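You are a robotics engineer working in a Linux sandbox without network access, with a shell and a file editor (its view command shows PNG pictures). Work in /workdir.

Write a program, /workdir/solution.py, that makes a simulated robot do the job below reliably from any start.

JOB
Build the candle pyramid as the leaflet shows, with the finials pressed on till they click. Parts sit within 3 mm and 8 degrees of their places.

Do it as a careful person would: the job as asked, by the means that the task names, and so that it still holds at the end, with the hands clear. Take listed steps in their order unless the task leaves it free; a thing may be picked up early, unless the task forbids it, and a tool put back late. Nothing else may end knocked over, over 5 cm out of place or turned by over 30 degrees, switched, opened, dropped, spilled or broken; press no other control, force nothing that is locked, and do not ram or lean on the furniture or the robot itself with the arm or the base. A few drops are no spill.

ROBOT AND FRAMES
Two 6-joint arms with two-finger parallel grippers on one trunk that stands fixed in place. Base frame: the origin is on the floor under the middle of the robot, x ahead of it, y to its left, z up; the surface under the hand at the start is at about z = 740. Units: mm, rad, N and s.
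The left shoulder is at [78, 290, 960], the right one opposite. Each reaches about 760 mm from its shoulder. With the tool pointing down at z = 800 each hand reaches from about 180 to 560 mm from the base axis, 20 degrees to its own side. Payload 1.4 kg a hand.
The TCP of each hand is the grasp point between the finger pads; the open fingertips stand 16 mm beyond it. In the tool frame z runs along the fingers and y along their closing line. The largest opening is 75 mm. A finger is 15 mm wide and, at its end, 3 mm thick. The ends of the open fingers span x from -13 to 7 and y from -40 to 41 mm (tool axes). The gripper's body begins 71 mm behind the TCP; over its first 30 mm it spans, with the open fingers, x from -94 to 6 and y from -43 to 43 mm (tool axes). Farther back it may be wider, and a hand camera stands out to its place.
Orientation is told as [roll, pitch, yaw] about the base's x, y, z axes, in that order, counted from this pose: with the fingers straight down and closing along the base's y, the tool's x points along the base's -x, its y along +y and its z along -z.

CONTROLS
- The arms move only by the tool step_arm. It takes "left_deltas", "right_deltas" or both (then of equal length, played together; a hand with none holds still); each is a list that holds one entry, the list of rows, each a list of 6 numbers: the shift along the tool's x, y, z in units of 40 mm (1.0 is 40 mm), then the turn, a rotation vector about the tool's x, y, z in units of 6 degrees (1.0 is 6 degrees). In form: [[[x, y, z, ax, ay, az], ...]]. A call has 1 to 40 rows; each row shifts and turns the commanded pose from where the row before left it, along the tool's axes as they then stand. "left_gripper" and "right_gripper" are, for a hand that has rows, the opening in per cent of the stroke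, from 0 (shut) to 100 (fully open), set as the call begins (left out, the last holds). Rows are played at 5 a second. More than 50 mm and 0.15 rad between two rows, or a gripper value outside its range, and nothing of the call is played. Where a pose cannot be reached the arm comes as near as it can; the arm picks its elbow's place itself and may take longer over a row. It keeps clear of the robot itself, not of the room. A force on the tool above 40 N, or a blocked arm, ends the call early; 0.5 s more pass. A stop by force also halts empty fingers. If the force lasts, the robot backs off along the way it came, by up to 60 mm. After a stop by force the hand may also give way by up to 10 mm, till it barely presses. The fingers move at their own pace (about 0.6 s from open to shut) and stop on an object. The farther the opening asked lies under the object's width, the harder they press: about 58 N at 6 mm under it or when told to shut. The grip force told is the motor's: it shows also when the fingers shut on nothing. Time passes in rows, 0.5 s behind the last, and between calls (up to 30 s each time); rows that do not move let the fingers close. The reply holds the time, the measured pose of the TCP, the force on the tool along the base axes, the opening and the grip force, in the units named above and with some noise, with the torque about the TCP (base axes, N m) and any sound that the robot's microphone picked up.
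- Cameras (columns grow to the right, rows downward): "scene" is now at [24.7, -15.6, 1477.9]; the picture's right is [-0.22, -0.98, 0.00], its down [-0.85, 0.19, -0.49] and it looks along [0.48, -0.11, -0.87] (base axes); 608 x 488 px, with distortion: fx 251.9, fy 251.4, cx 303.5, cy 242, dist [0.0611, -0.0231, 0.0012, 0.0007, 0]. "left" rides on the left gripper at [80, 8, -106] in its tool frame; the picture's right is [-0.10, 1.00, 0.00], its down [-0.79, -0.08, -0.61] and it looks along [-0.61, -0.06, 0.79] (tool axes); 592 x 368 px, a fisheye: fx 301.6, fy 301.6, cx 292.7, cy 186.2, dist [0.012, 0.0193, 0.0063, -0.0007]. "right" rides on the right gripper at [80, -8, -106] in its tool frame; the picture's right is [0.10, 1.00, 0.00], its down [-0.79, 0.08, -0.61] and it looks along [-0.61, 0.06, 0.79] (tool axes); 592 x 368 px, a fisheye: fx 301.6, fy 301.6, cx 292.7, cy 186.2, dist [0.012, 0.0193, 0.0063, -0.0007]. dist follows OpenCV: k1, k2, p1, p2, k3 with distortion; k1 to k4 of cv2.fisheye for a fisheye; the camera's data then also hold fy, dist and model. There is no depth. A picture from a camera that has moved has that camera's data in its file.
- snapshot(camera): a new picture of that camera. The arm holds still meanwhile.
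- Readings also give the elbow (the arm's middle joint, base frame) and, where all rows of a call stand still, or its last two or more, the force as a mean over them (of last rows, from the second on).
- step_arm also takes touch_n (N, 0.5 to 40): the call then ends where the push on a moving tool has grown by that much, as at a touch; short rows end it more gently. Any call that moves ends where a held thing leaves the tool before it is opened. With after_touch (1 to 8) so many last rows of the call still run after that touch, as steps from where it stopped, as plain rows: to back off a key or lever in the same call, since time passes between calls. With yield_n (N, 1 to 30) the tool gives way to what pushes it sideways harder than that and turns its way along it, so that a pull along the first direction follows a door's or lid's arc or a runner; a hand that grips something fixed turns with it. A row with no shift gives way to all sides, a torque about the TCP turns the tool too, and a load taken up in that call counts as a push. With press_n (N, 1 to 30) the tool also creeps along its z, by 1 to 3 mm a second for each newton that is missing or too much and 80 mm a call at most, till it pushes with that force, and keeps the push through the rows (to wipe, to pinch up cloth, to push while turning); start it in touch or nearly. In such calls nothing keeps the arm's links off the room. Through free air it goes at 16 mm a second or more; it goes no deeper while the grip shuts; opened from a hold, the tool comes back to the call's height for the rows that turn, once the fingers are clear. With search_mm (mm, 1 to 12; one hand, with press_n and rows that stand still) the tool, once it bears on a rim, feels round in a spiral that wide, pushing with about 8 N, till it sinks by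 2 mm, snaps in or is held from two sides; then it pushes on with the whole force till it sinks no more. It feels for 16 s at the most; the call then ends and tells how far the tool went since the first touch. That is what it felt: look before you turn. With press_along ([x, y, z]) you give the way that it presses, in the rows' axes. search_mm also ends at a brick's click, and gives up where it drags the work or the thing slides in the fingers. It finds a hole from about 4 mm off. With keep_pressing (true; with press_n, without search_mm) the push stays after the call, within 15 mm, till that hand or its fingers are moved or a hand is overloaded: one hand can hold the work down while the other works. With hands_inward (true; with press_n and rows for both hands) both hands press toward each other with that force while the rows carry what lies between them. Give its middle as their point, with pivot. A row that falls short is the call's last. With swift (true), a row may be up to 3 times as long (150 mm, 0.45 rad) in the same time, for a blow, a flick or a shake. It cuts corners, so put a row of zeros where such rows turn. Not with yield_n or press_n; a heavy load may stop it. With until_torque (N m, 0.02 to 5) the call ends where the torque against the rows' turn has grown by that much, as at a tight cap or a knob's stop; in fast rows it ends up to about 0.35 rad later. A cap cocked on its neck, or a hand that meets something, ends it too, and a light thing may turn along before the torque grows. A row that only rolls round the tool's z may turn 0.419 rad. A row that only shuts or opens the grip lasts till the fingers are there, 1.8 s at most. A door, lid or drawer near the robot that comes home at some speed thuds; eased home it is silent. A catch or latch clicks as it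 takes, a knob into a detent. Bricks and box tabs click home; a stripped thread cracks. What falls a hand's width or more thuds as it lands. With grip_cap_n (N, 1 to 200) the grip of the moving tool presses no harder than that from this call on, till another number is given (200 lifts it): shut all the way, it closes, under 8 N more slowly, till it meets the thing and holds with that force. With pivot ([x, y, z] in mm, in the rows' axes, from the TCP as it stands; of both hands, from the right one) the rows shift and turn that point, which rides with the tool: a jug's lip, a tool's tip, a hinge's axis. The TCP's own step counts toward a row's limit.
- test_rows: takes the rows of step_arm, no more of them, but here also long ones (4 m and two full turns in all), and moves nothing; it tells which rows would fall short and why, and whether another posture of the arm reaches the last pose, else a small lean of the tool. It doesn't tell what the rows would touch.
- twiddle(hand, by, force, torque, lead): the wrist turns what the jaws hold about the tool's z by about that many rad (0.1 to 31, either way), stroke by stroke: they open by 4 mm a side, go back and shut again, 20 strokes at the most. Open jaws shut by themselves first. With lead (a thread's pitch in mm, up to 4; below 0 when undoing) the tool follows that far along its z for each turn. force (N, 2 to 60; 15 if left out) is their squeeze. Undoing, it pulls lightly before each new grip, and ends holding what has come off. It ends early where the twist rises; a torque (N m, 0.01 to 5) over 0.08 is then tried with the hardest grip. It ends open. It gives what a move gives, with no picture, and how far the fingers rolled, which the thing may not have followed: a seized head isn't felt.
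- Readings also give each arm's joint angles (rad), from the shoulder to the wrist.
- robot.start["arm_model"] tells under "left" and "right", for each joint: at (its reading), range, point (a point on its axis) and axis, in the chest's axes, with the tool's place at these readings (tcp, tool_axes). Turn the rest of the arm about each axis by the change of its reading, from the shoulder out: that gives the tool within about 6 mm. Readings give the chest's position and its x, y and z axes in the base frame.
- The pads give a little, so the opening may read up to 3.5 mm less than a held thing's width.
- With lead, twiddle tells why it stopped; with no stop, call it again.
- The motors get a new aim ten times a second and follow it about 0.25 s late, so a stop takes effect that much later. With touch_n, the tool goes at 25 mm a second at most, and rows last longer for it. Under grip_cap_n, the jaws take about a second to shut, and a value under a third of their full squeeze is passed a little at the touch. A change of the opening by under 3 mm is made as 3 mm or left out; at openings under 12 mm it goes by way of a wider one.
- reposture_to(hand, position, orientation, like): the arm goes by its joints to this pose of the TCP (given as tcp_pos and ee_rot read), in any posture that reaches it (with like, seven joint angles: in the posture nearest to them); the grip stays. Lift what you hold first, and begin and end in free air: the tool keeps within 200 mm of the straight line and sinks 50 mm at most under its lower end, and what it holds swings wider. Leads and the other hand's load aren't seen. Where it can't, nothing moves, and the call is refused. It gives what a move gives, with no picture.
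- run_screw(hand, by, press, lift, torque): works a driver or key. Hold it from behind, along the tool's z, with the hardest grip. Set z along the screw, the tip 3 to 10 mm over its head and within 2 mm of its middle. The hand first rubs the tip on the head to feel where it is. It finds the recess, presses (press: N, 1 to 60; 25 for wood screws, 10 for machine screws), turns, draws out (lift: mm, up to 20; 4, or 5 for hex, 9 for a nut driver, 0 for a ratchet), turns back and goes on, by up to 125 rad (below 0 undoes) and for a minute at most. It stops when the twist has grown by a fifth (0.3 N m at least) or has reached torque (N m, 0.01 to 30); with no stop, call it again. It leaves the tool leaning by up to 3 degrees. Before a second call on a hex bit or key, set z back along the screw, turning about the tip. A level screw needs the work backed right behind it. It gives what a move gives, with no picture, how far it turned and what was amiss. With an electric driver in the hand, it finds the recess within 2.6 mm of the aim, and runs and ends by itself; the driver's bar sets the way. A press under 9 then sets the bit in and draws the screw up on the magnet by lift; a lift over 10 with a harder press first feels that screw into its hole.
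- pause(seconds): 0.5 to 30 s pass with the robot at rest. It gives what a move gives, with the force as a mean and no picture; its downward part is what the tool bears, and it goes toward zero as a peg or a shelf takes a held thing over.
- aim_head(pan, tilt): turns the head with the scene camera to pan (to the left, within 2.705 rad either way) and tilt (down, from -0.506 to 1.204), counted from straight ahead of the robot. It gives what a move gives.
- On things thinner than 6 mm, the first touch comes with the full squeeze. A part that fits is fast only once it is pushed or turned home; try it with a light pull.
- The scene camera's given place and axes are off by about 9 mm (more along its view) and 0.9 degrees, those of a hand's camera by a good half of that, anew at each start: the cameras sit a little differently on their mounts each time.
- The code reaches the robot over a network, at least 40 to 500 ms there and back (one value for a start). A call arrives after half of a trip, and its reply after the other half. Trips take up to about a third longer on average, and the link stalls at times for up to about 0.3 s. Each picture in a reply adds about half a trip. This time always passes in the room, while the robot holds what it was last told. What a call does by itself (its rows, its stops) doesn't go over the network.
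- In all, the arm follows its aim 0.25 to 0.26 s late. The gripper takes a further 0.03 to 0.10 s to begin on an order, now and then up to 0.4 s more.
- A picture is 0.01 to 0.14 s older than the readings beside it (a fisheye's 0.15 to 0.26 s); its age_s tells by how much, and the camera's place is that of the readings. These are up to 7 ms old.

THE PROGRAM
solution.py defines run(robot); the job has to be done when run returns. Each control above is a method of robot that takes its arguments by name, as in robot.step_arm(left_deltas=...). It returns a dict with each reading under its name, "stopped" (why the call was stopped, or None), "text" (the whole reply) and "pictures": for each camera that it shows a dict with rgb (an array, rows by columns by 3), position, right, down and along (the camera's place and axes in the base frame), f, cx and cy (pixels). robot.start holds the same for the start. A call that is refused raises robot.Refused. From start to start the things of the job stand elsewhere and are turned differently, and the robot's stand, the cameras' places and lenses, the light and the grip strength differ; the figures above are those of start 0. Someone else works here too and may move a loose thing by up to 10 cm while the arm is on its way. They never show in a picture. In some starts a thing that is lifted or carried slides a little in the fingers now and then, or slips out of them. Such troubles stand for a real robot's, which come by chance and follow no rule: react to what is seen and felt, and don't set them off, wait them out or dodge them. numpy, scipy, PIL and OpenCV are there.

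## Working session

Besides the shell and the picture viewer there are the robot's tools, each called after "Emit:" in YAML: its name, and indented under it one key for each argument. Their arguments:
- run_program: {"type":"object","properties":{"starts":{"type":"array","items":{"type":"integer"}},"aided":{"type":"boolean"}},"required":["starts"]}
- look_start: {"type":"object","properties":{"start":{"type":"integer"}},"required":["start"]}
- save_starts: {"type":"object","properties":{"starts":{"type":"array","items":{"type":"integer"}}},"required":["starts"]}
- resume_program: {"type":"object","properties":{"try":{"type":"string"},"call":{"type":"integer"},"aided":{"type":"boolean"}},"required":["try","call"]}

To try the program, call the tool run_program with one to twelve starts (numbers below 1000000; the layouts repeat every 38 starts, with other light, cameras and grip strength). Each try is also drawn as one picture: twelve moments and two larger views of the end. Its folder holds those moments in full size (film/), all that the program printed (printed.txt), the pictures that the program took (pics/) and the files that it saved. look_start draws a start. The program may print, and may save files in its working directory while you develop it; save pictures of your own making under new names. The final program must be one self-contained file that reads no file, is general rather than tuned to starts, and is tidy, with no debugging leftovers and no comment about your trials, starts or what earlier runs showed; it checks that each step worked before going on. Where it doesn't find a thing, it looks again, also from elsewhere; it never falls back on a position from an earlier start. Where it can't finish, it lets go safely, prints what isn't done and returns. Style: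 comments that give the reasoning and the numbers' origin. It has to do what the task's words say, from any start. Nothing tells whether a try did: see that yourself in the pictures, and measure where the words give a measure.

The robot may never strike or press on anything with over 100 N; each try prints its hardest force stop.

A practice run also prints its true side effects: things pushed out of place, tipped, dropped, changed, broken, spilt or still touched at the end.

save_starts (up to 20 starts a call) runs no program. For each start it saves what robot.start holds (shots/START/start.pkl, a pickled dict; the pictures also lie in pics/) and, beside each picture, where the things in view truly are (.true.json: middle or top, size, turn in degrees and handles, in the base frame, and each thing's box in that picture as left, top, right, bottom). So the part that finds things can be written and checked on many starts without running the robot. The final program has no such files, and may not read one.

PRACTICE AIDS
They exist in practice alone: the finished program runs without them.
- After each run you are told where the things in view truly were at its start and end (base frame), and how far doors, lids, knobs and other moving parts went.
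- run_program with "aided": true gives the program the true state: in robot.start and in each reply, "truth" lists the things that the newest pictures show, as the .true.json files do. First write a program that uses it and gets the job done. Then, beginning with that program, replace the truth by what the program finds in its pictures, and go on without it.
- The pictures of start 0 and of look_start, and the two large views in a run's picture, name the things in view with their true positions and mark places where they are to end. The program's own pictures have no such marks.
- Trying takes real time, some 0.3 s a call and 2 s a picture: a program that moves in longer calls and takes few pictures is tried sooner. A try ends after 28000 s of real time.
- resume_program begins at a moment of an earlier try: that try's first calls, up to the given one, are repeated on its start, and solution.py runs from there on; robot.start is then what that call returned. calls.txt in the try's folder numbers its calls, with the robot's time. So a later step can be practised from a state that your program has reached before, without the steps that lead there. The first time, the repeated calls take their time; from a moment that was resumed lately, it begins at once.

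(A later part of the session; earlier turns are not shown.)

```bash
cd /workdir && cat src/p3_vision.py
```

```text
# ---------------------------------------------------------------- pictures

def sample(image, pixels):
    """The image between its pixels, at an array of (column, row) pairs with three axes."""
    return cv2.remap(image, pixels.astype(np.float32), None, cv2.INTER_CUBIC, borderMode=cv2.BORDER_REPLICATE)


class View(Node):
    """One picture, as a node at its camera. Its screens are the hands, as they stood at the time."""

    def __init__(self, picture, local, slack, parent=None):
        super().__init__(local, slack, parent)
        self.rgb = np.asarray(picture["rgb"], np.uint8)
        self.size = np.array(self.rgb.shape[1::-1])
        self.focal = np.array([picture["f"], picture.get("fy", picture["f"])])
        self.centre = np.array([picture["cx"], picture["cy"]])
        self.lens, self.fisheye = picture["dist"], picture["model"] == "fisheye"
        self.bench, self.shade, self.screens = np.array([-0.14, -0.17, 4.35]), np.zeros((1, 1), np.float32), []
        self.balance()

    def screen_with(self, things):
        self.screens = [Thing(thing.shape, inverse(self.pose) @ thing.pose, FIXED, self) for thing in things]

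    def clear_of(self, things):
        """A mask of the pixels that none of the things covers."""
        mask = np.ones(self.rgb.shape[:2], np.uint8)
        for thing in things:
            pose = inverse(self.pose) @ thing.pose
            for points in thing.shape.skins:
                points = moved(pose, points)
                if (points[:, 2] > 0).sum() > 2:
                    cv2.fillConvexPoly(mask, cv2.convexHull(np.int32(self.pixels(points[points[:, 2] > 0]) + 0.5)), 0)
        return cv2.erode(mask, np.ones((5, 5)), borderValue=0)

    def pixels(self, points):
        """Where points, given in the camera's frame, are in the picture."""
        k = self.lens
        if self.fisheye:
            off_axis = np.hypot(points[..., 0], points[..., 1]) + 1e-9
            angle = np.arctan2(off_axis, points[..., 2]).clip(None, 1.6)
            u = angle ** 2
            flat = points[..., :2] * (angle * np.polyval([*k[::-1], 1], u) / off_axis)[..., None]
        else:
            x, y = np.moveaxis(points[..., :2] / points[..., 2:].clip(1), -1, 0)
            u = (x * x + y * y).clip(None, 3.5)
            gain = np.polyval([k[4], k[1], k[0], 1], u)
            flat = np.stack([x * gain + 2 * k[2] * x * y + k[3] * (u + 2 * x * x),
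                             y * gain + 2 * k[3] * x * y + k[2] * (u + 2 * y * y)], -1)
        return flat * self.focal + self.centre

    def project(self, points):
        return self.pixels(moved(inverse(self.pose), points))

    def shows(self, pixels, border=3):
        return ((pixels > border) & (pixels < self.size - 1 - border)).all(-1)

    def tints(self):
        """For each pixel the three numbers of its colour, and how much shade lies on the bench near it."""
        red, green, blue = cv2.split(cv2.GaussianBlur(self.rgb.astype(np.float32), (0, 0), 0.8) + 3)
        return cv2.merge([np.log(red / green), np.log(blue / green), np.log((red + green + blue) / 3),
                          cv2.resize(self.shade, red.shape[::-1])])

    def balance(self):
        """Finds the bench's tint in this picture, starting from the usual one, and the shade on it."""
        tints = self.tints()[2::4, 2::4]
        for width in (0.10, 0.06, 0.04):
            near = np.linalg.norm(tints[..., :2] - self.bench[:2], axis=2) < width
            if near.mean() > 0.02:
                self.bench = np.r_[np.median(tints[near, :2], 0), np.percentile(tints[near, 2], 70)]
        near = np.linalg.norm(tints[..., :2] - self.bench[:2], axis=2) < 0.12
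        total, weight = (cv2.GaussianBlur(near * value, (0, 0), 2.5) for value in (self.bench[2] - tints[..., 2], 1.0))
        self.shade = np.float32(total / (weight + 0.05)).clip(0)

    def likeness(self, colour, tints=None):
        """How well each pixel goes with the colour, lit or shaded, from 0 to 1."""
        model, tints = np.float32(COLOURS[colour]), self.tints() if tints is None else tints
        off = tints[..., :3] - np.float32(self.bench) - model[:3]
        off[..., 2] += np.clip(-off[..., 2], 0, tints[..., 3])
        return 1 / (1 + (((off / model[3:]) ** 2).sum(-1) / 6) ** 3)

    def contrast(self):
        """Brightness and two colour differences, since shading changes the latter less."""
        mix = np.float32([[1 / 3, 1 / 3, 1 / 3], [1, -1, 0], [0.35, 0.35, -0.7]])
        return cv2.GaussianBlur(cv2.transform(self.rgb.astype(np.float32), mix), (0, 0), 0.6)


class Fit:
    """Lays a shape's outline over the edges in a picture.

    It leaves the pose in the camera's frame, the information matrix of that pose, and the
    quality: about the share of the outline that has an edge with the right colour inside.
    """
    EDGE_NOISE = 0.7    # px; well over one edge's scatter, as neighbouring points err alike
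    FEWEST = 12

    def __init__(self, view, shape, guess, covariance, screens):
        self.view, self.shape, self.guess, self.pose, self.screens = view, shape, guess, guess, screens
        self.contrast, self.tints = view.contrast(), view.tints()
        self.covariance = covariance + 1e-10 * np.eye(6)
        self.information, self.pull = np.zeros((6, 6)), np.zeros(6)
        self.quality = self.edges = self.filled = 0.0
        if self.draw() and self.search(1.0) > 6 and self.draw():
            self.search(0.25)
        for reach in (3.0, 2.0, 1.5):
            if not self.draw():
                return
            self.refine(reach)

    def draw(self):
        """Works out the visible outline in pixels and how a twist of the shape moves it."""
        view, pose = self.view, self.pose
        spacing = 2.5 * np.linalg.norm(moved(pose, self.shape.middle)) / view.focal[0]
        rows = self.shape.outline(inverse(pose)[:3, 3], spacing)
        whole = max(len(rows), 1)
        rows = rows[view.shows(view.pixels(moved(pose, rows[:, :3])))]
        for shape, into in self.screens:
            rows = rows[~shape.hides(moved(into @ pose, rows[:, :3]), into[:3, 3], 1.0)]
        self.count, self.share = len(rows), len(rows) / whole
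        points = rows[:, :3]
        self.pixels = view.pixels(moved(pose, points))
        by_shift = (view.pixels(moved(pose, points[:, None] + 0.01 * np.eye(3))) - self.pixels[:, None]) / 0.01
        by_shift = by_shift.transpose(0, 2, 1)
        self.flow = np.concatenate([by_shift, np.cross(points[:, None], by_shift)], -1)
        along, out = (np.einsum("nij,nj->ni", by_shift, rows[:, k:k + 3]) for k in (3, 6))
        across = unit(along[:, ::-1] * [1, -1])
        self.normals = across * np.sign((across * out).sum(1, keepdims=True))
        # Spinning a turned part about its own axis leaves its outline where it is.
        self.flow[np.abs(np.cross(points, rows[:, 6:9])[:, 2]) < 1e-6, :, 5] = 0
        self.colours = rows[:, 9].astype(int)
        return self.count >= self.FEWEST

    def search(self, scale):
        """Tries many poses, ever closer around the best ones; returns how far in px it looked."""
        pick = slice(None, None, self.count // 160 + 1)
        pixels, normals, colours = self.pixels[pick], self.normals[pick], self.colours[pick]
        root = np.linalg.cholesky(self.covariance) * scale
        flow = self.flow[pick] @ root
        spread, axes = np.linalg.eigh(np.einsum("nij,nik->jk", flow, flow) / len(flow))
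        spread, flow = np.sqrt(spread.clip(1e-9)), np.float32(flow @ axes)
        if spread.max() < 0.6:
            return 0
        low = np.maximum(pixels.min(0) - 4 * spread.max() - 8, 0).astype(int)
        high = np.minimum(pixels.max(0) + 4 * spread.max() + 8, self.view.size).astype(int)
        window = np.s_[low[1]:high[1], low[0]:high[0]]
        contrast = self.contrast[window]
        dx, dy = (cv2.Sobel(contrast, -1, *order, scale=1 / 8) for order in ((1, 0), (0, 1)))
        edges = [self.strength(np.linalg.norm(dx * np.float32(x) + dy * np.float32(y), axis=2), contrast[..., 0])
                 for x, y, _ in level(np.arange(8) * np.pi / 8)]
        edges = [np.maximum(edge - 0.6 * edges[k - 4], 0) for k, edge in enumerate(edges)]
        kinds, kind = np.unique(colours, return_inverse=True)
        fills = [self.view.likeness(COLOUR_NAMES[k], self.tints[window]) for k in kinds]
        slant = np.round(bearing(normals) * 8 / np.pi).astype(int) % 8
        random = np.random.default_rng(0)
        best, blur, width = np.zeros((1, 6)), np.clip(spread.max() / 3, 1, 8), np.full(6, 1.4)
        while blur > 0.6:
            size = np.ones((int(blur) // 2 * 2 + 1,) * 2)
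            maps = np.stack([cv2.GaussianBlur(cv2.dilate(edge, size), (0, 0), 0.7 * blur) for edge in edges]
                            + [cv2.GaussianBlur(fill, (0, 0), 0.7 * blur) for fill in fills])

            def read(layer, at):
                at = np.clip(at + np.float32(0.5 - low), 0, np.float32(high - low - 1)).astype(np.int32)
                return maps[layer, at[..., 1], at[..., 0]].mean(1)

            for _ in range(2):
                tries = np.r_[best, best[random.integers(len(best), size=600)] + random.normal(size=(600, 6)) * width]
                at = np.float32(pixels) + (flow @ np.float32(tries.T)).transpose(2, 0, 1)
                step = np.float32(normals * (1 + 0.6 * blur))
                score = read(slant, at) + 0.8 * read(8 + kind, at - step) - 0.5 * read(8 + kind, at + step)
                best = tries[np.argsort(0.004 * (tries ** 2).sum(1) - score)[:8]]
                width = np.minimum(0.7 * blur / spread, 0.5)
            blur /= 1.8
        self.pose = self.pose @ twist(root @ axes @ (best[0] * (spread > 0.3)))
        return spread.max()

    @staticmethod
    def strength(slope, brightness):
        """From 0 to 1; half at a step per px of about three times the grain."""
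        ratio = (slope / (1.5 + 0.03 * brightness)) ** 2
        return ratio / (1 + ratio)

    def refine(self, reach):
        """One robust least-squares step toward the nearest clear edges within the reach (px)."""
        offsets = np.arange(-4.5, 4.6, 0.5)
        spots = self.pixels[:, None] + offsets[:, None] * self.normals[:, None]
        sideways = (self.normals[:, ::-1] * [1, -1])[:, None]
        strips = np.mean([sample(self.contrast, spots + sideways * s) for s in (-0.9, 0, 0.9)], 0)
        slope = np.linalg.norm(strips[:, 2:] - strips[:, :-2], axis=2)
        before, here, after, offsets = slope[:, :-2], slope[:, 1:-1], slope[:, 2:], offsets[2:-2]
        merit = here * ((here >= before) & (here > after)) * np.exp(-(offsets / reach) ** 2 / 2)
        peak = np.arange(self.count), merit.argmax(1)
        bend = np.minimum(before + after - 2 * here, -1e-6)
        self.gaps = offsets[peak[1]] + ((before - after) / bend)[peak].clip(-1, 1) / 4
        inside = sample(self.tints, (self.pixels + (self.gaps[:, None].clip(-1, 1) - 1.8) * self.normals)[:, None])[:, 0]
        fill = np.zeros(self.count)
        for k in np.unique(self.colours):
            fill[self.colours == k] = self.view.likeness(COLOUR_NAMES[k], inside[self.colours == k])
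        clear = self.strength(here[peak], strips[:, 9, 0]) * (merit[peak] > 0)
        # A seventh unknown lets the whole outline swell, as blur and gloss make it do.
        rates = np.c_[np.einsum("ni,nij->nj", self.normals, self.flow), np.ones(self.count)]
        prior = np.zeros((7, 7))
        prior[:6, :6], prior[6, 6] = np.linalg.inv(self.covariance), 1 / 0.3 ** 2
        drift, step = np.r_[twist_of(inverse(self.guess) @ self.pose), 0], np.zeros(7)
        for _ in range(4):
            self.weights = clear * (0.3 + 0.7 * fill) / (1 + ((self.gaps - rates @ step) / (0.4 * reach)) ** 4)
            weighted = rates.T * self.weights / self.EDGE_NOISE ** 2
            step = np.linalg.solve(weighted @ rates + prior, weighted @ self.gaps - prior @ drift)
        normal, pull = weighted @ rates, weighted @ (self.gaps - rates[:, :6] @ step[:6])
        swell = normal[:6, 6] / (normal[6, 6] + prior[6, 6])
        self.information, self.pull = normal[:6, :6] - np.outer(swell, normal[6, :6]), pull[:6] - swell * pull[6]
        self.pose = self.pose @ twist(step[:6])
        close = clear / (1 + (self.gaps - rates @ step) ** 4)
        self.edges, self.filled = close.mean(), fill.mean()
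        self.quality = (close * (0.25 + 0.75 * fill)).mean()


def screens_of(view, thing, others):
    """What may hide some of the thing, each shape with the camera's pose in its frame."""
    eye, sight = view.place, thing.middle - view.place
    screens = []
    for other in others + view.screens:
        middle = other.middle - eye
        share = np.clip(middle @ sight / (sight @ sight), 0, 1)
        if other is not thing and np.linalg.norm(middle - share * sight) < other.shape.reach + share * thing.shape.reach:
            screens.append((other.shape, inverse(other.pose) @ view.pose))
    return screens


def unhidden(points, eye, others):
    """The share of the points that can be seen from the eye."""
    seen, sight = np.ones(len(points), bool), points.mean(0) - eye
    for other in others:
        if np.linalg.norm(np.cross(other.middle - eye, unit(sight))) < other.shape.reach + np.ptp(points, axis=0).max():
            into = inverse(other.pose)
            seen &= ~other.shape.hides(moved(into, points), moved(into, eye), 0.5)
    return seen.mean()


def visible(view, thing, others):
    """The share of the thing that the view should show."""
    points = thing.shape.skin[::len(thing.shape.skin) // 30 + 1]
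    points = moved(inverse(view.pose) @ thing.pose, points)
    seen = view.shows(view.pixels(points), 6)
    for shape, into in screens_of(view, thing, others) if seen.any() else ():
        seen &= ~shape.hides(moved(into, points), into[:3, 3], -0.5)
    return seen.mean()


GOOD = 0.42


def measure(pairs, others):
    """Fits each (view, thing) pair in turn and lets all nodes that they hang on take up the misfit.

    This is a Kalman filter over the nodes' slack. It returns the fits; poor ones change nothing.
    """
    nodes = list(dict.fromkeys(node for view, thing in pairs for node in view.chain() + thing.chain()))
    covariance = np.diag(np.ravel([node.slack for node in nodes]) ** 2)
    fits = []
    for view, thing in pairs:
        into = inverse(thing.pose)
        rates = np.hstack([adjoint(into @ node.slack_frame()) * ((node in thing.chain()) - (node in view.chain()))
                           for node in nodes])
        spread = rates @ covariance @ rates.T
        fit = Fit(view, thing.shape, inverse(into @ view.pose), spread, screens_of(view, thing, others))
        fits.append(fit)
        if fit.quality > GOOD:
            gain = covariance @ rates.T @ np.linalg.inv(np.eye(6) + fit.information @ spread)
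            steps = gain @ (fit.information @ twist_of(inverse(fit.guess) @ fit.pose) + fit.pull)
            covariance = covariance - gain @ fit.information @ rates @ covariance
            covariance = (covariance + covariance.T) / 2
            for node, step in zip(nodes, steps.reshape(-1, 6)):
                node.adjust(step)
    return fits


GRID_STEP = 4.0
GRID = np.stack(np.meshgrid(np.arange(120, 900, GRID_STEP), np.arange(-520, 580, GRID_STEP), TABLE, indexing="ij"), -1)[:, :, 0]


def probes(shape, pose):
    """Points in a posed shape and points beside it, as rows of (point, number of its colour, weight)."""
    random, count = np.random.default_rng(0), max(40, int(shape.reach))
    points = random.uniform(shape.skin.min(0), shape.skin.max(0), (40 * count, 3))
    depths = np.array([solid.distance(points) for solid in shape.solids])
    within = np.flatnonzero(depths.min(0) < 0)[:count]
    colours = np.array([COLOUR_NAMES.index(solid.colour) for solid in shape.solids])[depths.argmin(0)[within]]
    inside, skin = moved(pose, points[within]), moved(pose, shape.skin)
    around = random.uniform(skin.min(0) - 16, skin.max(0) + 16, (15 * count, 3))[:, :2]
    around = around[np.abs(cKDTree(skin[:, :2]).query(around)[0] - 13) < 3][:count]
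    nearest = cKDTree(inside[:, :2]).query(around, 8)[1][np.arange(len(around)), np.arange(len(around)) % 8]
    return np.r_[np.c_[inside, colours, np.full(len(inside), 1 / len(inside))],
                 np.c_[around, inside[nearest, 2], colours[nearest], np.full(len(around), -1 / len(around))]]


class Evidence:
    """How well several pictures agree on a colour in the space over the bench, known things left out."""

    def __init__(self, views, known):
        self.views, self.layers, self.likenesses = views, {}, {}
        self.masks = [np.float32(view.clear_of(view.screens + known)) for view in views]

    def slices(self, colour, height):
        """For each picture, over the grid at that height: the likeness where it is seen, and whether it is."""
        if colour not in self.likenesses:
            self.likenesses[colour] = [cv2.merge([view.likeness(colour) * mask, mask])
                                       for view, mask in zip(self.views, self.masks)]
        return np.array([cv2.remap(image, np.float32(view.project(GRID + UP * height)), None, cv2.INTER_LINEAR)
                         for view, image in zip(self.views, self.likenesses[colour])])

    def layer(self, colour, height):
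        if (colour, height) not in self.layers:
            total = self.slices(colour, height).sum(0)
            self.layers[colour, height] = total[..., 0] / (total[..., 1] + 0.1 * len(self.views))
        return self.layers[colour, height]

    def likely_poses(self, shape, rests):
        """The places where the colours go best with the shape in one of its resting poses, best first."""
        poses, scores = [], []
        for rest in rests:
            period = 360 if tilt_of(rest) > 0.1 else 360 // shape.repeats if shape.repeats == 2 else 1
            rows = probes(shape, rest)
            for rotation in turn_z(np.arange(0, period, 30 if shape.reach < 45 else 10) * DEG):
                cells = np.round(rows[:, :3] @ rotation.T / GRID_STEP).astype(int)[:, :2]
                poses.append(frame(rotation=rotation) @ rest)
                scores.append(sum(np.float32(weight) * np.roll(self.layer(COLOUR_NAMES[int(colour)], 10 * max(round(z / 10), 1) - 1),
                                                   -cell, (0, 1)) for cell, (z, colour, weight) in zip(cells, rows[:, 2:])))
        best, which = np.max(scores, 0), np.argmax(scores, 0)
        peaks = np.argwhere((best == ndimage.maximum_filter(best, 7)) & (best > max(0.1, 0.3 * best.max())))
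        return [(best[i, j], shifted(poses[which[i, j]], GRID[i, j])) for i, j in sorted(peaks, key=lambda at: -best[tuple(at)])]
```

```bash
cd /workdir && cat src/p5_survey.py src/p6_plan.py
```

```text
# ---------------------------------------------------------------- survey

# Looks for either hand: x, y to its own side, z, then in degrees the heading toward the middle,
# the lean and a sideways tilt. They cover the bench, turn every joint both ways, and stay
# 80 mm over the tallest part, more than an arm is off before it is calibrated.
SURVEY = [(230, 330, 990, 0, -7, 0), (430, 330, 1010, -10, 8, 0), (520, 230, 1000, 60, 30, -15),
          (420, 230, 1000, 95, 6, 0), (400, 60, 1000, 85, 12, -10), (420, 60, 1010, 10, 10, 10),
          (235, 70, 990, 0, -7, 0), (380, 110, 1000, -65, 5, 15), (330, 220, 980, 40, 35, 0)]
LARGE = BASE, CROWN, WHEEL, TURNTABLE, LONG_RACK, WIDE_RACK
# Where in their racks the feet of the long parts may stand.
RACKED = [(CANDLE, 4, WIDE_RACK, [(x, y, 4) for x in (-27, 27) for y in (-72, -24, 24, 72)]),
          (PILLAR, 4, WIDE_RACK, [(x, y, 13) for x in (-27, 27) for y in (-72, -24, 24, 72)]),
          (SHAFT, 1, LONG_RACK, [(0, y, 4) for y in (-94.5, 94.5)])]
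STANDING = sigmas(1.5, 0.2, 0.2, 2)


class Shot:
    """A hand's picture with the readings beside it and the fits of the things that it shows."""

    def __init__(self, arm, picture):
        self.arm, self.motors, self.sense, self.fits = arm, arm.motors, arm.sense, {}
        self.view = View(picture, arm.mount, FIXED, arm)

    def place_view(self, slack):
        calibration = self.arm.calibration
        self.view.hang(None, calibration.pose(self.motors - calibration.play * self.sense) @ self.arm.mount, slack)


def find_mount(arm, shots):
    """Finds how the camera sits on the hand, from the fingers in its pictures."""
    camera = Node(arm.mount, sigmas(4, 4, 0.6, 0.6), arm)
    for shot in shots:
        shot.view.hang(camera, camera.pose, FIXED)
    for _ in range(2):
        fits = measure([(shot.view, finger) for shot in shots[::-2] for finger in arm.fingers], arm.hand)
        camera.slack = sigmas(1, 1, 0.3, 0.3)
    if np.median([fit.quality for fit in fits]) < GOOD:
        raise Trouble(f"the {arm.name} camera does not show its fingers")
    arm.mount = camera.local
    for shot in shots:
        shot.view.screen_with(arm.hand)
        shot.place_view(FIXED)


def calibrate(shots):
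    """Finds the arms' errors and the things' places on the bench that best explain all fits."""
    rows = [(shot, thing, fit) for shot in shots for thing, fit in shot.fits.items()]
    arms = list(dict.fromkeys(shot.arm for shot, _, _ in rows))
    things = list(dict.fromkeys(thing for _, thing, _ in rows))
    of_arm = np.array([arms.index(shot.arm) for shot, _, _ in rows])
    of_thing = [things.index(thing) for _, thing, _ in rows]
    motors, sense = np.array([(shot.motors, shot.sense) for shot, _, _ in rows]).swapaxes(0, 1)
    unseen = inverse(np.array([shot.arm.mount @ fit.pose for shot, _, fit in rows]))
    strengths, axes = np.linalg.eigh([fit.information for _, _, fit in rows])
    weights = axes * np.sqrt(strengths.clip(0))[:, None]
    before, size = np.array([thing.pose for thing in things]), len(Calibration.SIZES)

    def unpacked(numbers):
        steps = numbers[size * len(arms):].reshape(-1, 3) * [20, 20, 0.3]
        return ([Calibration(arm.side, numbers[size * k:size * (k + 1)]) for k, arm in enumerate(arms)],
                frame(before[:, :3, 3] + steps * [1, 1, 0], turn_z(steps[:, 2]) @ before[:, :3, :3]))

    def misfits(numbers, trust):
        calibrations, poses = unpacked(numbers)
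        tools = np.array([each.pose(motors - each.play * sense) for each in calibrations])[of_arm, range(len(rows))]
        errors = np.einsum("ni,nij->nj", twist_of(unseen @ inverse(tools) @ poses[of_thing]), weights)
        return np.r_[(errors * trust).ravel(), numbers]

    numbers, trust = np.concatenate([arm.calibration.numbers for arm in arms] + [np.zeros(3 * len(things))]), 0.1
    for _ in range(3):
        numbers = least_squares(misfits, numbers, args=(trust,), max_nfev=3, x_scale=10.0).x
        errors = misfits(numbers, 1.0)[:6 * len(rows)].reshape(-1, 6)
        # An arm repeats itself less well than a fit does, and a fit that is far off is a wrong one.
        trust = 0.4 / np.sqrt(1 + (errors ** 2).sum(1, keepdims=True) / 12 ** 2)
    calibrations, poses = unpacked(numbers)
    for arm, calibration in zip(arms, calibrations):
        arm.calibration = calibration
        arm.drop_trim()
    for thing, pose in zip(things, poses):
        thing.hang(None, pose, STANDING)
    return np.linalg.norm(errors, axis=1)


def map_bench(evidence):
    """Over the grid: where the bench is bare, and heights for whatever else stands about."""
    green, grey = (evidence.slices(colour, 0).sum(0) for colour in ("bench", "grey"))
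    seen = green[..., 1]
    bare = green[..., 0] > 0.6 * seen + 0.1
    unknown = ndimage.binary_opening((seen > 1.5) & (green[..., 0] + grey[..., 0] < 0.25 * seen), np.ones((3, 3)))
    unknown[:np.argmax(bare.sum(1) > 80) + 3] = False   # the floor before the bench
    beside = ~ndimage.binary_dilation(bare.sum(0) > 10, iterations=30)  # the next table's kit has tall rods
    return bare, np.maximum(55 * unknown, 180 * beside)


class Bench:
    """What is known of the bench: the arms, the things on it and the pictures taken of it."""

    def __init__(self, robot):
        self.robot, self.arms = robot, [Arm(robot, "left"), Arm(robot, "right")]
        self.things, self.views = [], []

    def all(self, shape):
        return [thing for thing in self.things if thing.shape is shape]

    def one(self, shape):
        if not self.all(shape):
            raise Trouble(f"the {shape.name} is not to be seen")
        return self.all(shape)[0]

    def picture(self, camera):
        return self.robot.snapshot(camera=camera)["pictures"][camera]

    def head_view(self):
        picture = self.picture("scene")
        axes = Rotation.from_matrix(np.transpose([picture["right"], picture["down"], picture["along"]]))
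        view = View(picture, frame(picture["position"], axes.as_matrix()), sigmas(12, 8, 0.8, 1.2))
        large = [Thing(thing.shape, thing.pose, STANDING) for thing in self.things if thing.shape in LARGE]
        measure([(view, thing) for thing in large], large)
        view.slack = sigmas(1, 1 if large else 6, 0.1, 0.1)
        return view

    def survey(self):
        """Calibrates both arms on the large things, then finds all the others."""
        for arm in self.arms:
            arm.sweep(arm.parked, 75)
        self.robot.aim_head(pan=0.0, tilt=1.05)
        overview = self.head_view()
        for shape in LARGE:
            self.find(shape, 1, [overview], [shape.resting()])
        shots = []
        for arm in self.arms:
            own = self.tour(arm)
            find_mount(arm, own)
            own.sort(key=lambda shot: -visible(shot.view, self.things[0], []))
            for shot in own:
                known = sum(len(other.fits) > 1 for other in own)
                self.sight(shot, sigmas(16, 10, 3, 2.5) / (1 + known), sigmas(4, 0.1, 0.1, 8) / (1 + known))
                if len(shot.fits) > 1 and known < 4:
                    calibrate(shots + own)
            shots += own
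            calibrate(shots)
        for shot in shots:
            self.sight(shot, sigmas(2, 2, 0.3, 0.3), STANDING)
        self.errors = calibrate(shots)
        for shot in shots:
            shot.place_view(sigmas(0.7, 0.7, 0.1, 0.1))
        # What the hands do not see clearly as well was a false find of the head's coarse picture.
        self.things = [thing for thing in self.things
                       if sum(shot.fits[thing].quality > 0.6 for shot in shots if thing in shot.fits) > 1]
        self.views = [self.head_view()] + [shot.view for shot in shots]
        for shape in LARGE:
            self.find(shape, 1, self.views, [shape.resting()])
        # The leaflet has the wall's colour, so only its edges tell where behind the base it stands.
        behind = [(0, frame(self.one(BASE).place + [x, y, 0])) for x in (160, 210) for y in range(-120, 121, 60)]
        self.find(LEAFLET, 1, self.views[:1], [LEAFLET.resting()], behind)
        for shape, count, rack, feet in RACKED:
            holes = [(0, frame(foot)) for thing in self.all(rack) for foot in moved(thing.pose, np.array(feet))]
            for places in (holes, None):
                self.find(shape, count, self.views, [shape.resting(0, feet[0][2])], places)
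        self.things += [Thing(SLEEVE, frame([*shaft.place[:2], TABLE]), STANDING) for shaft in self.all(SHAFT)]
        for shape in (TREE, FINIAL):
            self.find(shape, 4, self.views, shape.rests())
        self.bare, self.clutter = map_bench(Evidence(self.views, self.things))

    def tour(self, arm):
        shots = []
        for x, y, z, *degrees in SURVEY:
            heading, lean, tilt = np.array(degrees) * DEG * [-arm.side, 1, arm.side]
            arm.sweep(arm.angles_at(frame([x, y * arm.side, z], attitude(heading, lean) @ turn_x(tilt))))
            shots.append(Shot(arm, self.picture(arm.name)))
        arm.sweep(arm.parked)
        return shots

    def sight(self, shot, view_slack, thing_slack):
        """Fits the things in one of the survey's pictures. Their places are left to the calibration."""
        shot.place_view(view_slack)
        doubles = {thing: Thing(thing.shape, thing.pose, thing_slack) for thing in self.things
                   if visible(shot.view, thing, []) > 0.45}
        fits = measure([(shot.view, double) for double in doubles.values()], list(doubles.values()))
        shot.fits = {thing: fit for thing, fit in zip(doubles, fits) if fit.quality > GOOD}

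    def find(self, shape, count, views, rests, places=None):
        """Looks in the views for things of that shape, till there are so many, and gives the new ones."""
        found, count = [], count - len(self.all(shape))
        if count > 0 and places is None:
            taller = [thing for thing in self.things if thing.top > TABLE + moved(rests[0], shape.middle)[2]]
            places = Evidence(views, taller).likely_poses(shape, rests)[:count + 3]
        for score, pose in places if count > 0 else ():
            thing = Thing(shape, pose, FIXED)
            merits = [visible(view, thing, self.things) ** 2 / np.linalg.norm(view.place - thing.middle) for view in views]
            best = [views[k] for k in np.argsort(merits)[:-6:-1] if merits[k] > 0.2 * max(merits)]
            if best:
                pose = max((self.try_pose(shape, guess, best[:2], 1.0) for guess in guesses(shape, pose, rests)),
                           key=lambda trial: trial[0])[1]
                found.append((*self.try_pose(shape, pose, best, 0.4), score))
        self.report(shape, found)
        added = []
        for quality, pose, score in sorted(found, key=lambda trial: -trial[0] - trial[2]):
            thing = Thing(shape, pose, STANDING)
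            if quality > GOOD and len(added) < count and all(
                    np.linalg.norm(thing.middle - other.middle) > 14 for other in added + self.all(shape)):
                added.append(thing)
        self.things += added
        return added

    def try_pose(self, shape, pose, views, doubt):
        """Fits the shape near the pose in the views; gives the mean quality and the fitted pose."""
        thing, before = Thing(shape, pose, doubt * sigmas(max(5, shape.reach / 10), 0.3, 0.5, 15 if shape.reach < 110 else 6)), [view.local for view in views]
        fits = measure([(view, thing) for view in views], self.things)
        for view, local in zip(views, before):
            view.local = local
        return np.mean([fit.quality for fit in fits]), thing.pose

    def report(self, shape, found):
        pass


def guesses(shape, pose, rests):
    """The poses to try at a place that the colours point to, since they say little about the turn."""
    middle = moved(pose, shape.middle) * [1, 1, 0] + UP * TABLE
    if shape.reach < 35:
        return [frame(middle, turn_z(spin * DEG)) @ rest for rest in rests for spin in range(0, 360 if tilt_of(rest) else 1, 45)]
    spins = [0, 180] if tilt_of(pose) else np.arange(3) * 120 / shape.repeats if shape.repeats > 2 else [0]
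    return [frame(middle, turn_z(spin * DEG)) @ shifted(pose, -middle) for spin in spins]


# ---------------------------------------------------------------- room to move

def hand_points(opening):
    """Points on a hand's surface in its tool frame, closest together at the fingertips."""
    return np.vstack([FINGER_POINTS * [1, side, 1] + [0, side * opening / 2, 0] for side in (-1, 1)] + [BODY_POINTS])


FINGER_POINTS = np.vstack([solid.skin(spacing) for solid, spacing in zip(FINGERS[1].solids, (4, 8, 13, 13))])
BODY_POINTS = np.vstack([solid.skin(15.0) for solid in PALM.solids + WRIST.solids])
BALL = unit(np.array([corner for corner in itertools.product((-1, 0, 1), repeat=3) if any(corner)]))


def link_points(arm, angles):
    """Points on the forearm and the wrist, as balls of 42 mm along them."""
    elbow, wrist, sideways = np.moveaxis(skeleton(angles + arm.calibration.zeros), -2, 0)
    centres = np.stack([wrist + (elbow - wrist) * share for share in np.linspace(0, 1, 6)] + [sideways], -2)
    return (centres[..., None, :] + 42 * BALL).reshape(*angles.shape[:-1], 7 * len(BALL), 3) + arm.calibration.root


class Relief:
    """The heights of all that stands on the bench, on a grid of 1 mm, widened by a range of margins.

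    Hands come and go from straight above, so the room under an overhang is of no use to them.
    """
    CORNER, CELLS = np.array([0, -700]), (1000, 1460)
    MARGINS = np.array([0, 1, 2, 3, 4, 6, 8, 11, 15, 20, 26])

    def __init__(self, things, clutter):
        first = ((self.CORNER - GRID[0, 0, :2]) / GRID_STEP)
        cells = [np.clip(np.round(first[k] + np.arange(self.CELLS[k]) / GRID_STEP), 0, GRID.shape[k] - 1) for k in (0, 1)]
        heights = np.int16(clutter[np.ix_(*(index.astype(int) for index in cells))])
        heights[:138] = 152     # the platform that the arms stand on
        for thing in things:
            for points in thing.shape.skins:
                self.raise_under(heights, moved(thing.pose, points) - [*self.CORNER, TABLE])
        layers = [heights]
        for step in np.diff(self.MARGINS):
            disc = np.hypot(*np.mgrid[-step:step + 1, -step:step + 1]) < step + 0.2 + 0.3 * (len(layers) % 2)
            layers.append(cv2.dilate(layers[-1], np.uint8(disc)))
        self.layers = np.stack(layers)

    @staticmethod
    def raise_under(heights, points):
        low = np.maximum(points[:, :2].min(0) - 1, 0).astype(int)
        window = heights[low[0]:max(int(points[:, 0].max()) + 2, 0), low[1]:max(int(points[:, 1].max()) + 2, 0)]
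        solid, corners = np.zeros_like(window), np.int32(np.round(points[:, :2] - low))[:, ::-1]
        for height in np.unique(np.round(points[:, 2])) if window.size else ():
            cv2.fillConvexPoly(solid, cv2.convexHull(corners[points[:, 2] >= height - 1]), float(height))
        np.maximum(window, solid, out=window)

    def gaps(self, points, sideways=0.0, below=0.0):
        """For each list of points, the least level distance to anything, less the allowances."""
        x, y = (np.clip(points[..., k] + (0.5 - self.CORNER[k]), 0, self.CELLS[k] - 1).astype(np.int32) for k in (0, 1))
        height = points[..., 2] - TABLE - below
        near = height < self.layers[-1][x, y]
        gaps = np.full(near.shape, 40.0, np.float32)
        gaps[near] = np.r_[-1, self.MARGINS][(height[near] >= self.layers[:, x[near], y[near]]).sum(0)]
        return (gaps - sideways).min(-1)

    def hand_gaps(self, poses, points):
        # The farther from the TCP, the less exactly the hand's shape and place are known.
        allowance = np.clip(np.linalg.norm(points, axis=1) / 20 - 1.5, 0, 5)
        return self.gaps(moved(np.float32(poses), np.float32(points)), allowance, 1.2 + allowance)


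def arm_points(arm, angles):
    """Points all over an arm, with what it holds, at one or many sets of joint angles."""
    points = hand_points(arm.opening)[::2]
    if arm.held:
        points = np.r_[points, moved(arm.held.local, arm.held.shape.skin[::len(arm.held.shape.skin) // 250 + 1])]
    return np.concatenate([moved(arm.pose_at(angles), points), link_points(arm, angles)], -2)


def ascent(arm, angles):
    """Joint angles that lift the tool in steps of 10 mm: straight while the arm can, then by the shoulder."""
    path = [angles]
    for _ in range(30):
        higher = arm.angles_at(shifted(arm.pose_at(path[-1]), 10 * UP))
        path.append(higher if leeway(higher) > 0.04 else path[-1] - [0, 0.025, 0, 0, 0, 0])


def over_the_top(arm, goal, relief):
    """The way up from where the arm is and the way down to the goal, high enough to cross between."""
    def clear(angles):
        return relief.gaps(arm_points(arm, angles), below=25.0) >= 20

    ways = [ascent(arm, arm.angles), ascent(arm, goal)]
    heights, ends = [arm.pose_at(way)[:, 2, 3] for way in ways], [np.argmax(clear(way)) for way in ways]
    while max(ends) < len(ways[0]):
        up, down = ways[0][:ends[0] + 1], ways[1][ends[1]::-1]
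        across = between(up[-1], down[0], strides(up[-1], down[0], 20, 0.1))
        if clear(across).all():
            return up, across, down
        ends[int(heights[1][ends[1]] < heights[0][ends[0]])] += 1
    raise Trouble(f"the {arm.name} arm has no free way")


def distance_between(arm, path, other):
    """How near the arm comes to the other one along the path."""
    points = arm_points(arm, path)[..., ::2, :]
    return cKDTree(arm_points(other, other.angles)).query(points, distance_upper_bound=100)[0].min()


# ---------------------------------------------------------------- grasps

SPINS = frame(rotation=turn_z(np.arange(0, 360, 10) * DEG))
PICK_ROOM, RELEASE_ROOM = 11.0, 7.0     # how much wider than the part the fingers open
HOVER = 40.0


class Grasps:
    """The ways to hold a part across its axis, as tool poses in the part's frame.

    Each site gives the height over the foot where the pads end, and the part's width there.
    The fingers are at one of the leans (degrees) from the axis, which they cross at one of the
    depths beyond the TCP. A keyed part has holes to line up, so its spin in the hand matters.
    """
    PAD = np.array([(6.8, 0, 16), (-4.2, 0, 16), (6.8, 0, 4), (-15, 0, 4)])

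    def __init__(self, shape, sites, depths, leans, keyed=False):
        numbers = np.array([(rank, *site, depth, lean) for rank, site in enumerate(sites) for depth in depths for lean in leans])
        rank, height, width, depth, lean = numbers.T
        poses = frame(rotation=attitude(0, lean * DEG)) @ frame(-depth[:, None] * UP)
        crossings = (height - moved(poses, self.PAD)[..., 2].min(1))[:, None] * UP
        poses = shifted(poses, crossings)
        free = [shape.distance(moved(pose, hand_points(wide + 3))).min() > 0.3 for pose, wide in zip(poses, width)]
        self.poses, self.widths, self.crossings, self.keyed = poses[free], width[free], crossings[free], keyed
        # A small forward lean gives the hand's camera its best view, and a deep grip holds best.
        self.costs = (np.minimum(((lean - 20) / 60) ** 2, 2) + (depth / 12) ** 4 + 3 * rank)[free]


STEEP, ANY_LEAN = range(-20, 70, 5), range(-145, 146, 10)
GRASPS = {
    TURNTABLE: Grasps(TURNTABLE, [(11, 18)], [7], STEEP, keyed=True),
    CROWN: Grasps(CROWN, [(11.5, 32)], [7], STEEP, keyed=True),
    WHEEL: Grasps(WHEEL, [(28.5, 18)], [7], STEEP),
    TREE: Grasps(TREE, [(10.5, 21), (22.5, 18), (33, 14)], [6, 10, 12], range(-150, 151, 10)),
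    PILLAR: Grasps(PILLAR, [(104, 18), (46, 18)], [4, 11], range(-120, 121, 10)),
    CANDLE: Grasps(CANDLE, [(40, 14)], [4, 12], range(-120, 121, 10)),
    FINIAL: Grasps(FINIAL, [(2.5, 18)], [7, 11, 13], ANY_LEAN),
    SHAFT: Grasps(SHAFT, [(130, 16)], [5, 11.5], range(-120, 121, 10)),
}


def pose_costs(arm, poses, relief, opening, lift=HOVER):
    """How awkward each tool pose is to come down to; infinite where it is out of reach or has no room."""
    angles = arm.angles_at(np.array([poses, shifted(poses, lift * UP)]))
    # A nearly straight elbow has little reach left for corrections.
    spare, angles = leeway(angles - [0, 0, 0.08, 0, 0, 0]).min(0), angles[0]
    left, points = np.flatnonzero(spare > 0.06), hand_points(opening)
    for some in (points[ConvexHull(points).vertices], points[::6], points):
        gaps = relief.hand_gaps(poses[left], some)
        left, gaps = left[gaps >= 1], gaps[gaps >= 1]
    costs = np.full(len(poses), np.inf)
    costs[left] = 8 / gaps.clip(None, 15) + 0.15 / spare[left].clip(None, 0.5) + 0.25 * (angles[left, 4:] ** 2).sum(1)
    costs[left[relief.gaps(link_points(arm, angles[left]), 8, 8) < 0]] = np.inf
    return costs


class Holds:
    """All grasps of a part at one pose, with their costs.

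    The axes of the costs are: arm, grasp, choices that are free again at the next pose, and
    the spin in the hand that a keyed part keeps. A lying part may be taken a little askew,
    since the closing fingers turn it straight.
    """

    def __init__(self, arms, shape, pose, relief, picking):
        grasps, lying = GRASPS[shape], tilt_of(pose) > 1
        skews = np.array([0, -15, 15, -30, 30] if picking and lying else [0])[:, None]
        spins = SPINS[np.abs((pose @ SPINS)[:, 2, 1]) < 0.4]
        crossings = moved(pose, grasps.crossings)[:, None, None]
        tools = frame(crossings, turn_z(skews * DEG)) @ shifted(pose @ spins @ grasps.poses[:, None, None], -crossings)
        openings = grasps.widths[:, None, None] + (PICK_ROOM if picking else RELEASE_ROOM) + 0.4 * np.abs(skews)
        openings = np.broadcast_to(openings, tools.shape[:3])
        own = grasps.costs[:, None, None] / 2 + (skews / 15) ** 2 + 25 * tools[..., 2, 1] ** 2
        costs = np.array([own] * len(arms))
        for (arm, each), opening in itertools.product(zip(arms, costs), np.unique(openings)):
            each[openings == opening] += pose_costs(arm, tools[openings == opening], relief, opening)
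        axes = (len(tools), 4, -1) if grasps.keyed else (len(tools), -1, 1)
        self.tools, self.openings = tools.reshape(*axes, 4, 4), openings.reshape(axes)
        self.costs = costs.reshape(len(arms), *axes)
        self.least = self.costs.min(2, keepdims=True)


def viewpoints(arm, target):
    """Joint angles that show the target in the part of the hand's picture that the fingers leave free."""
    heading, dip, distance, aside, below = np.array(list(itertools.product(
        np.arange(0, 360, 15) * DEG, np.array([12, 25, 40, 55, 70]) * DEG, (185, 225, 280, 350, 430),
        np.array([-25, 0, 25]) * DEG, np.array([16, 25]) * DEG))).T
    sight = attitude(heading, np.pi / 2 - dip)
    rotation = sight @ turn_x(aside) @ turn_y(below)
    angles = arm.angles_at(frame(target - sight[:, :, 2] * distance[:, None] - rotation @ arm.mount[:3, 3], rotation))
    return angles[leeway(angles) > 0.08]
```

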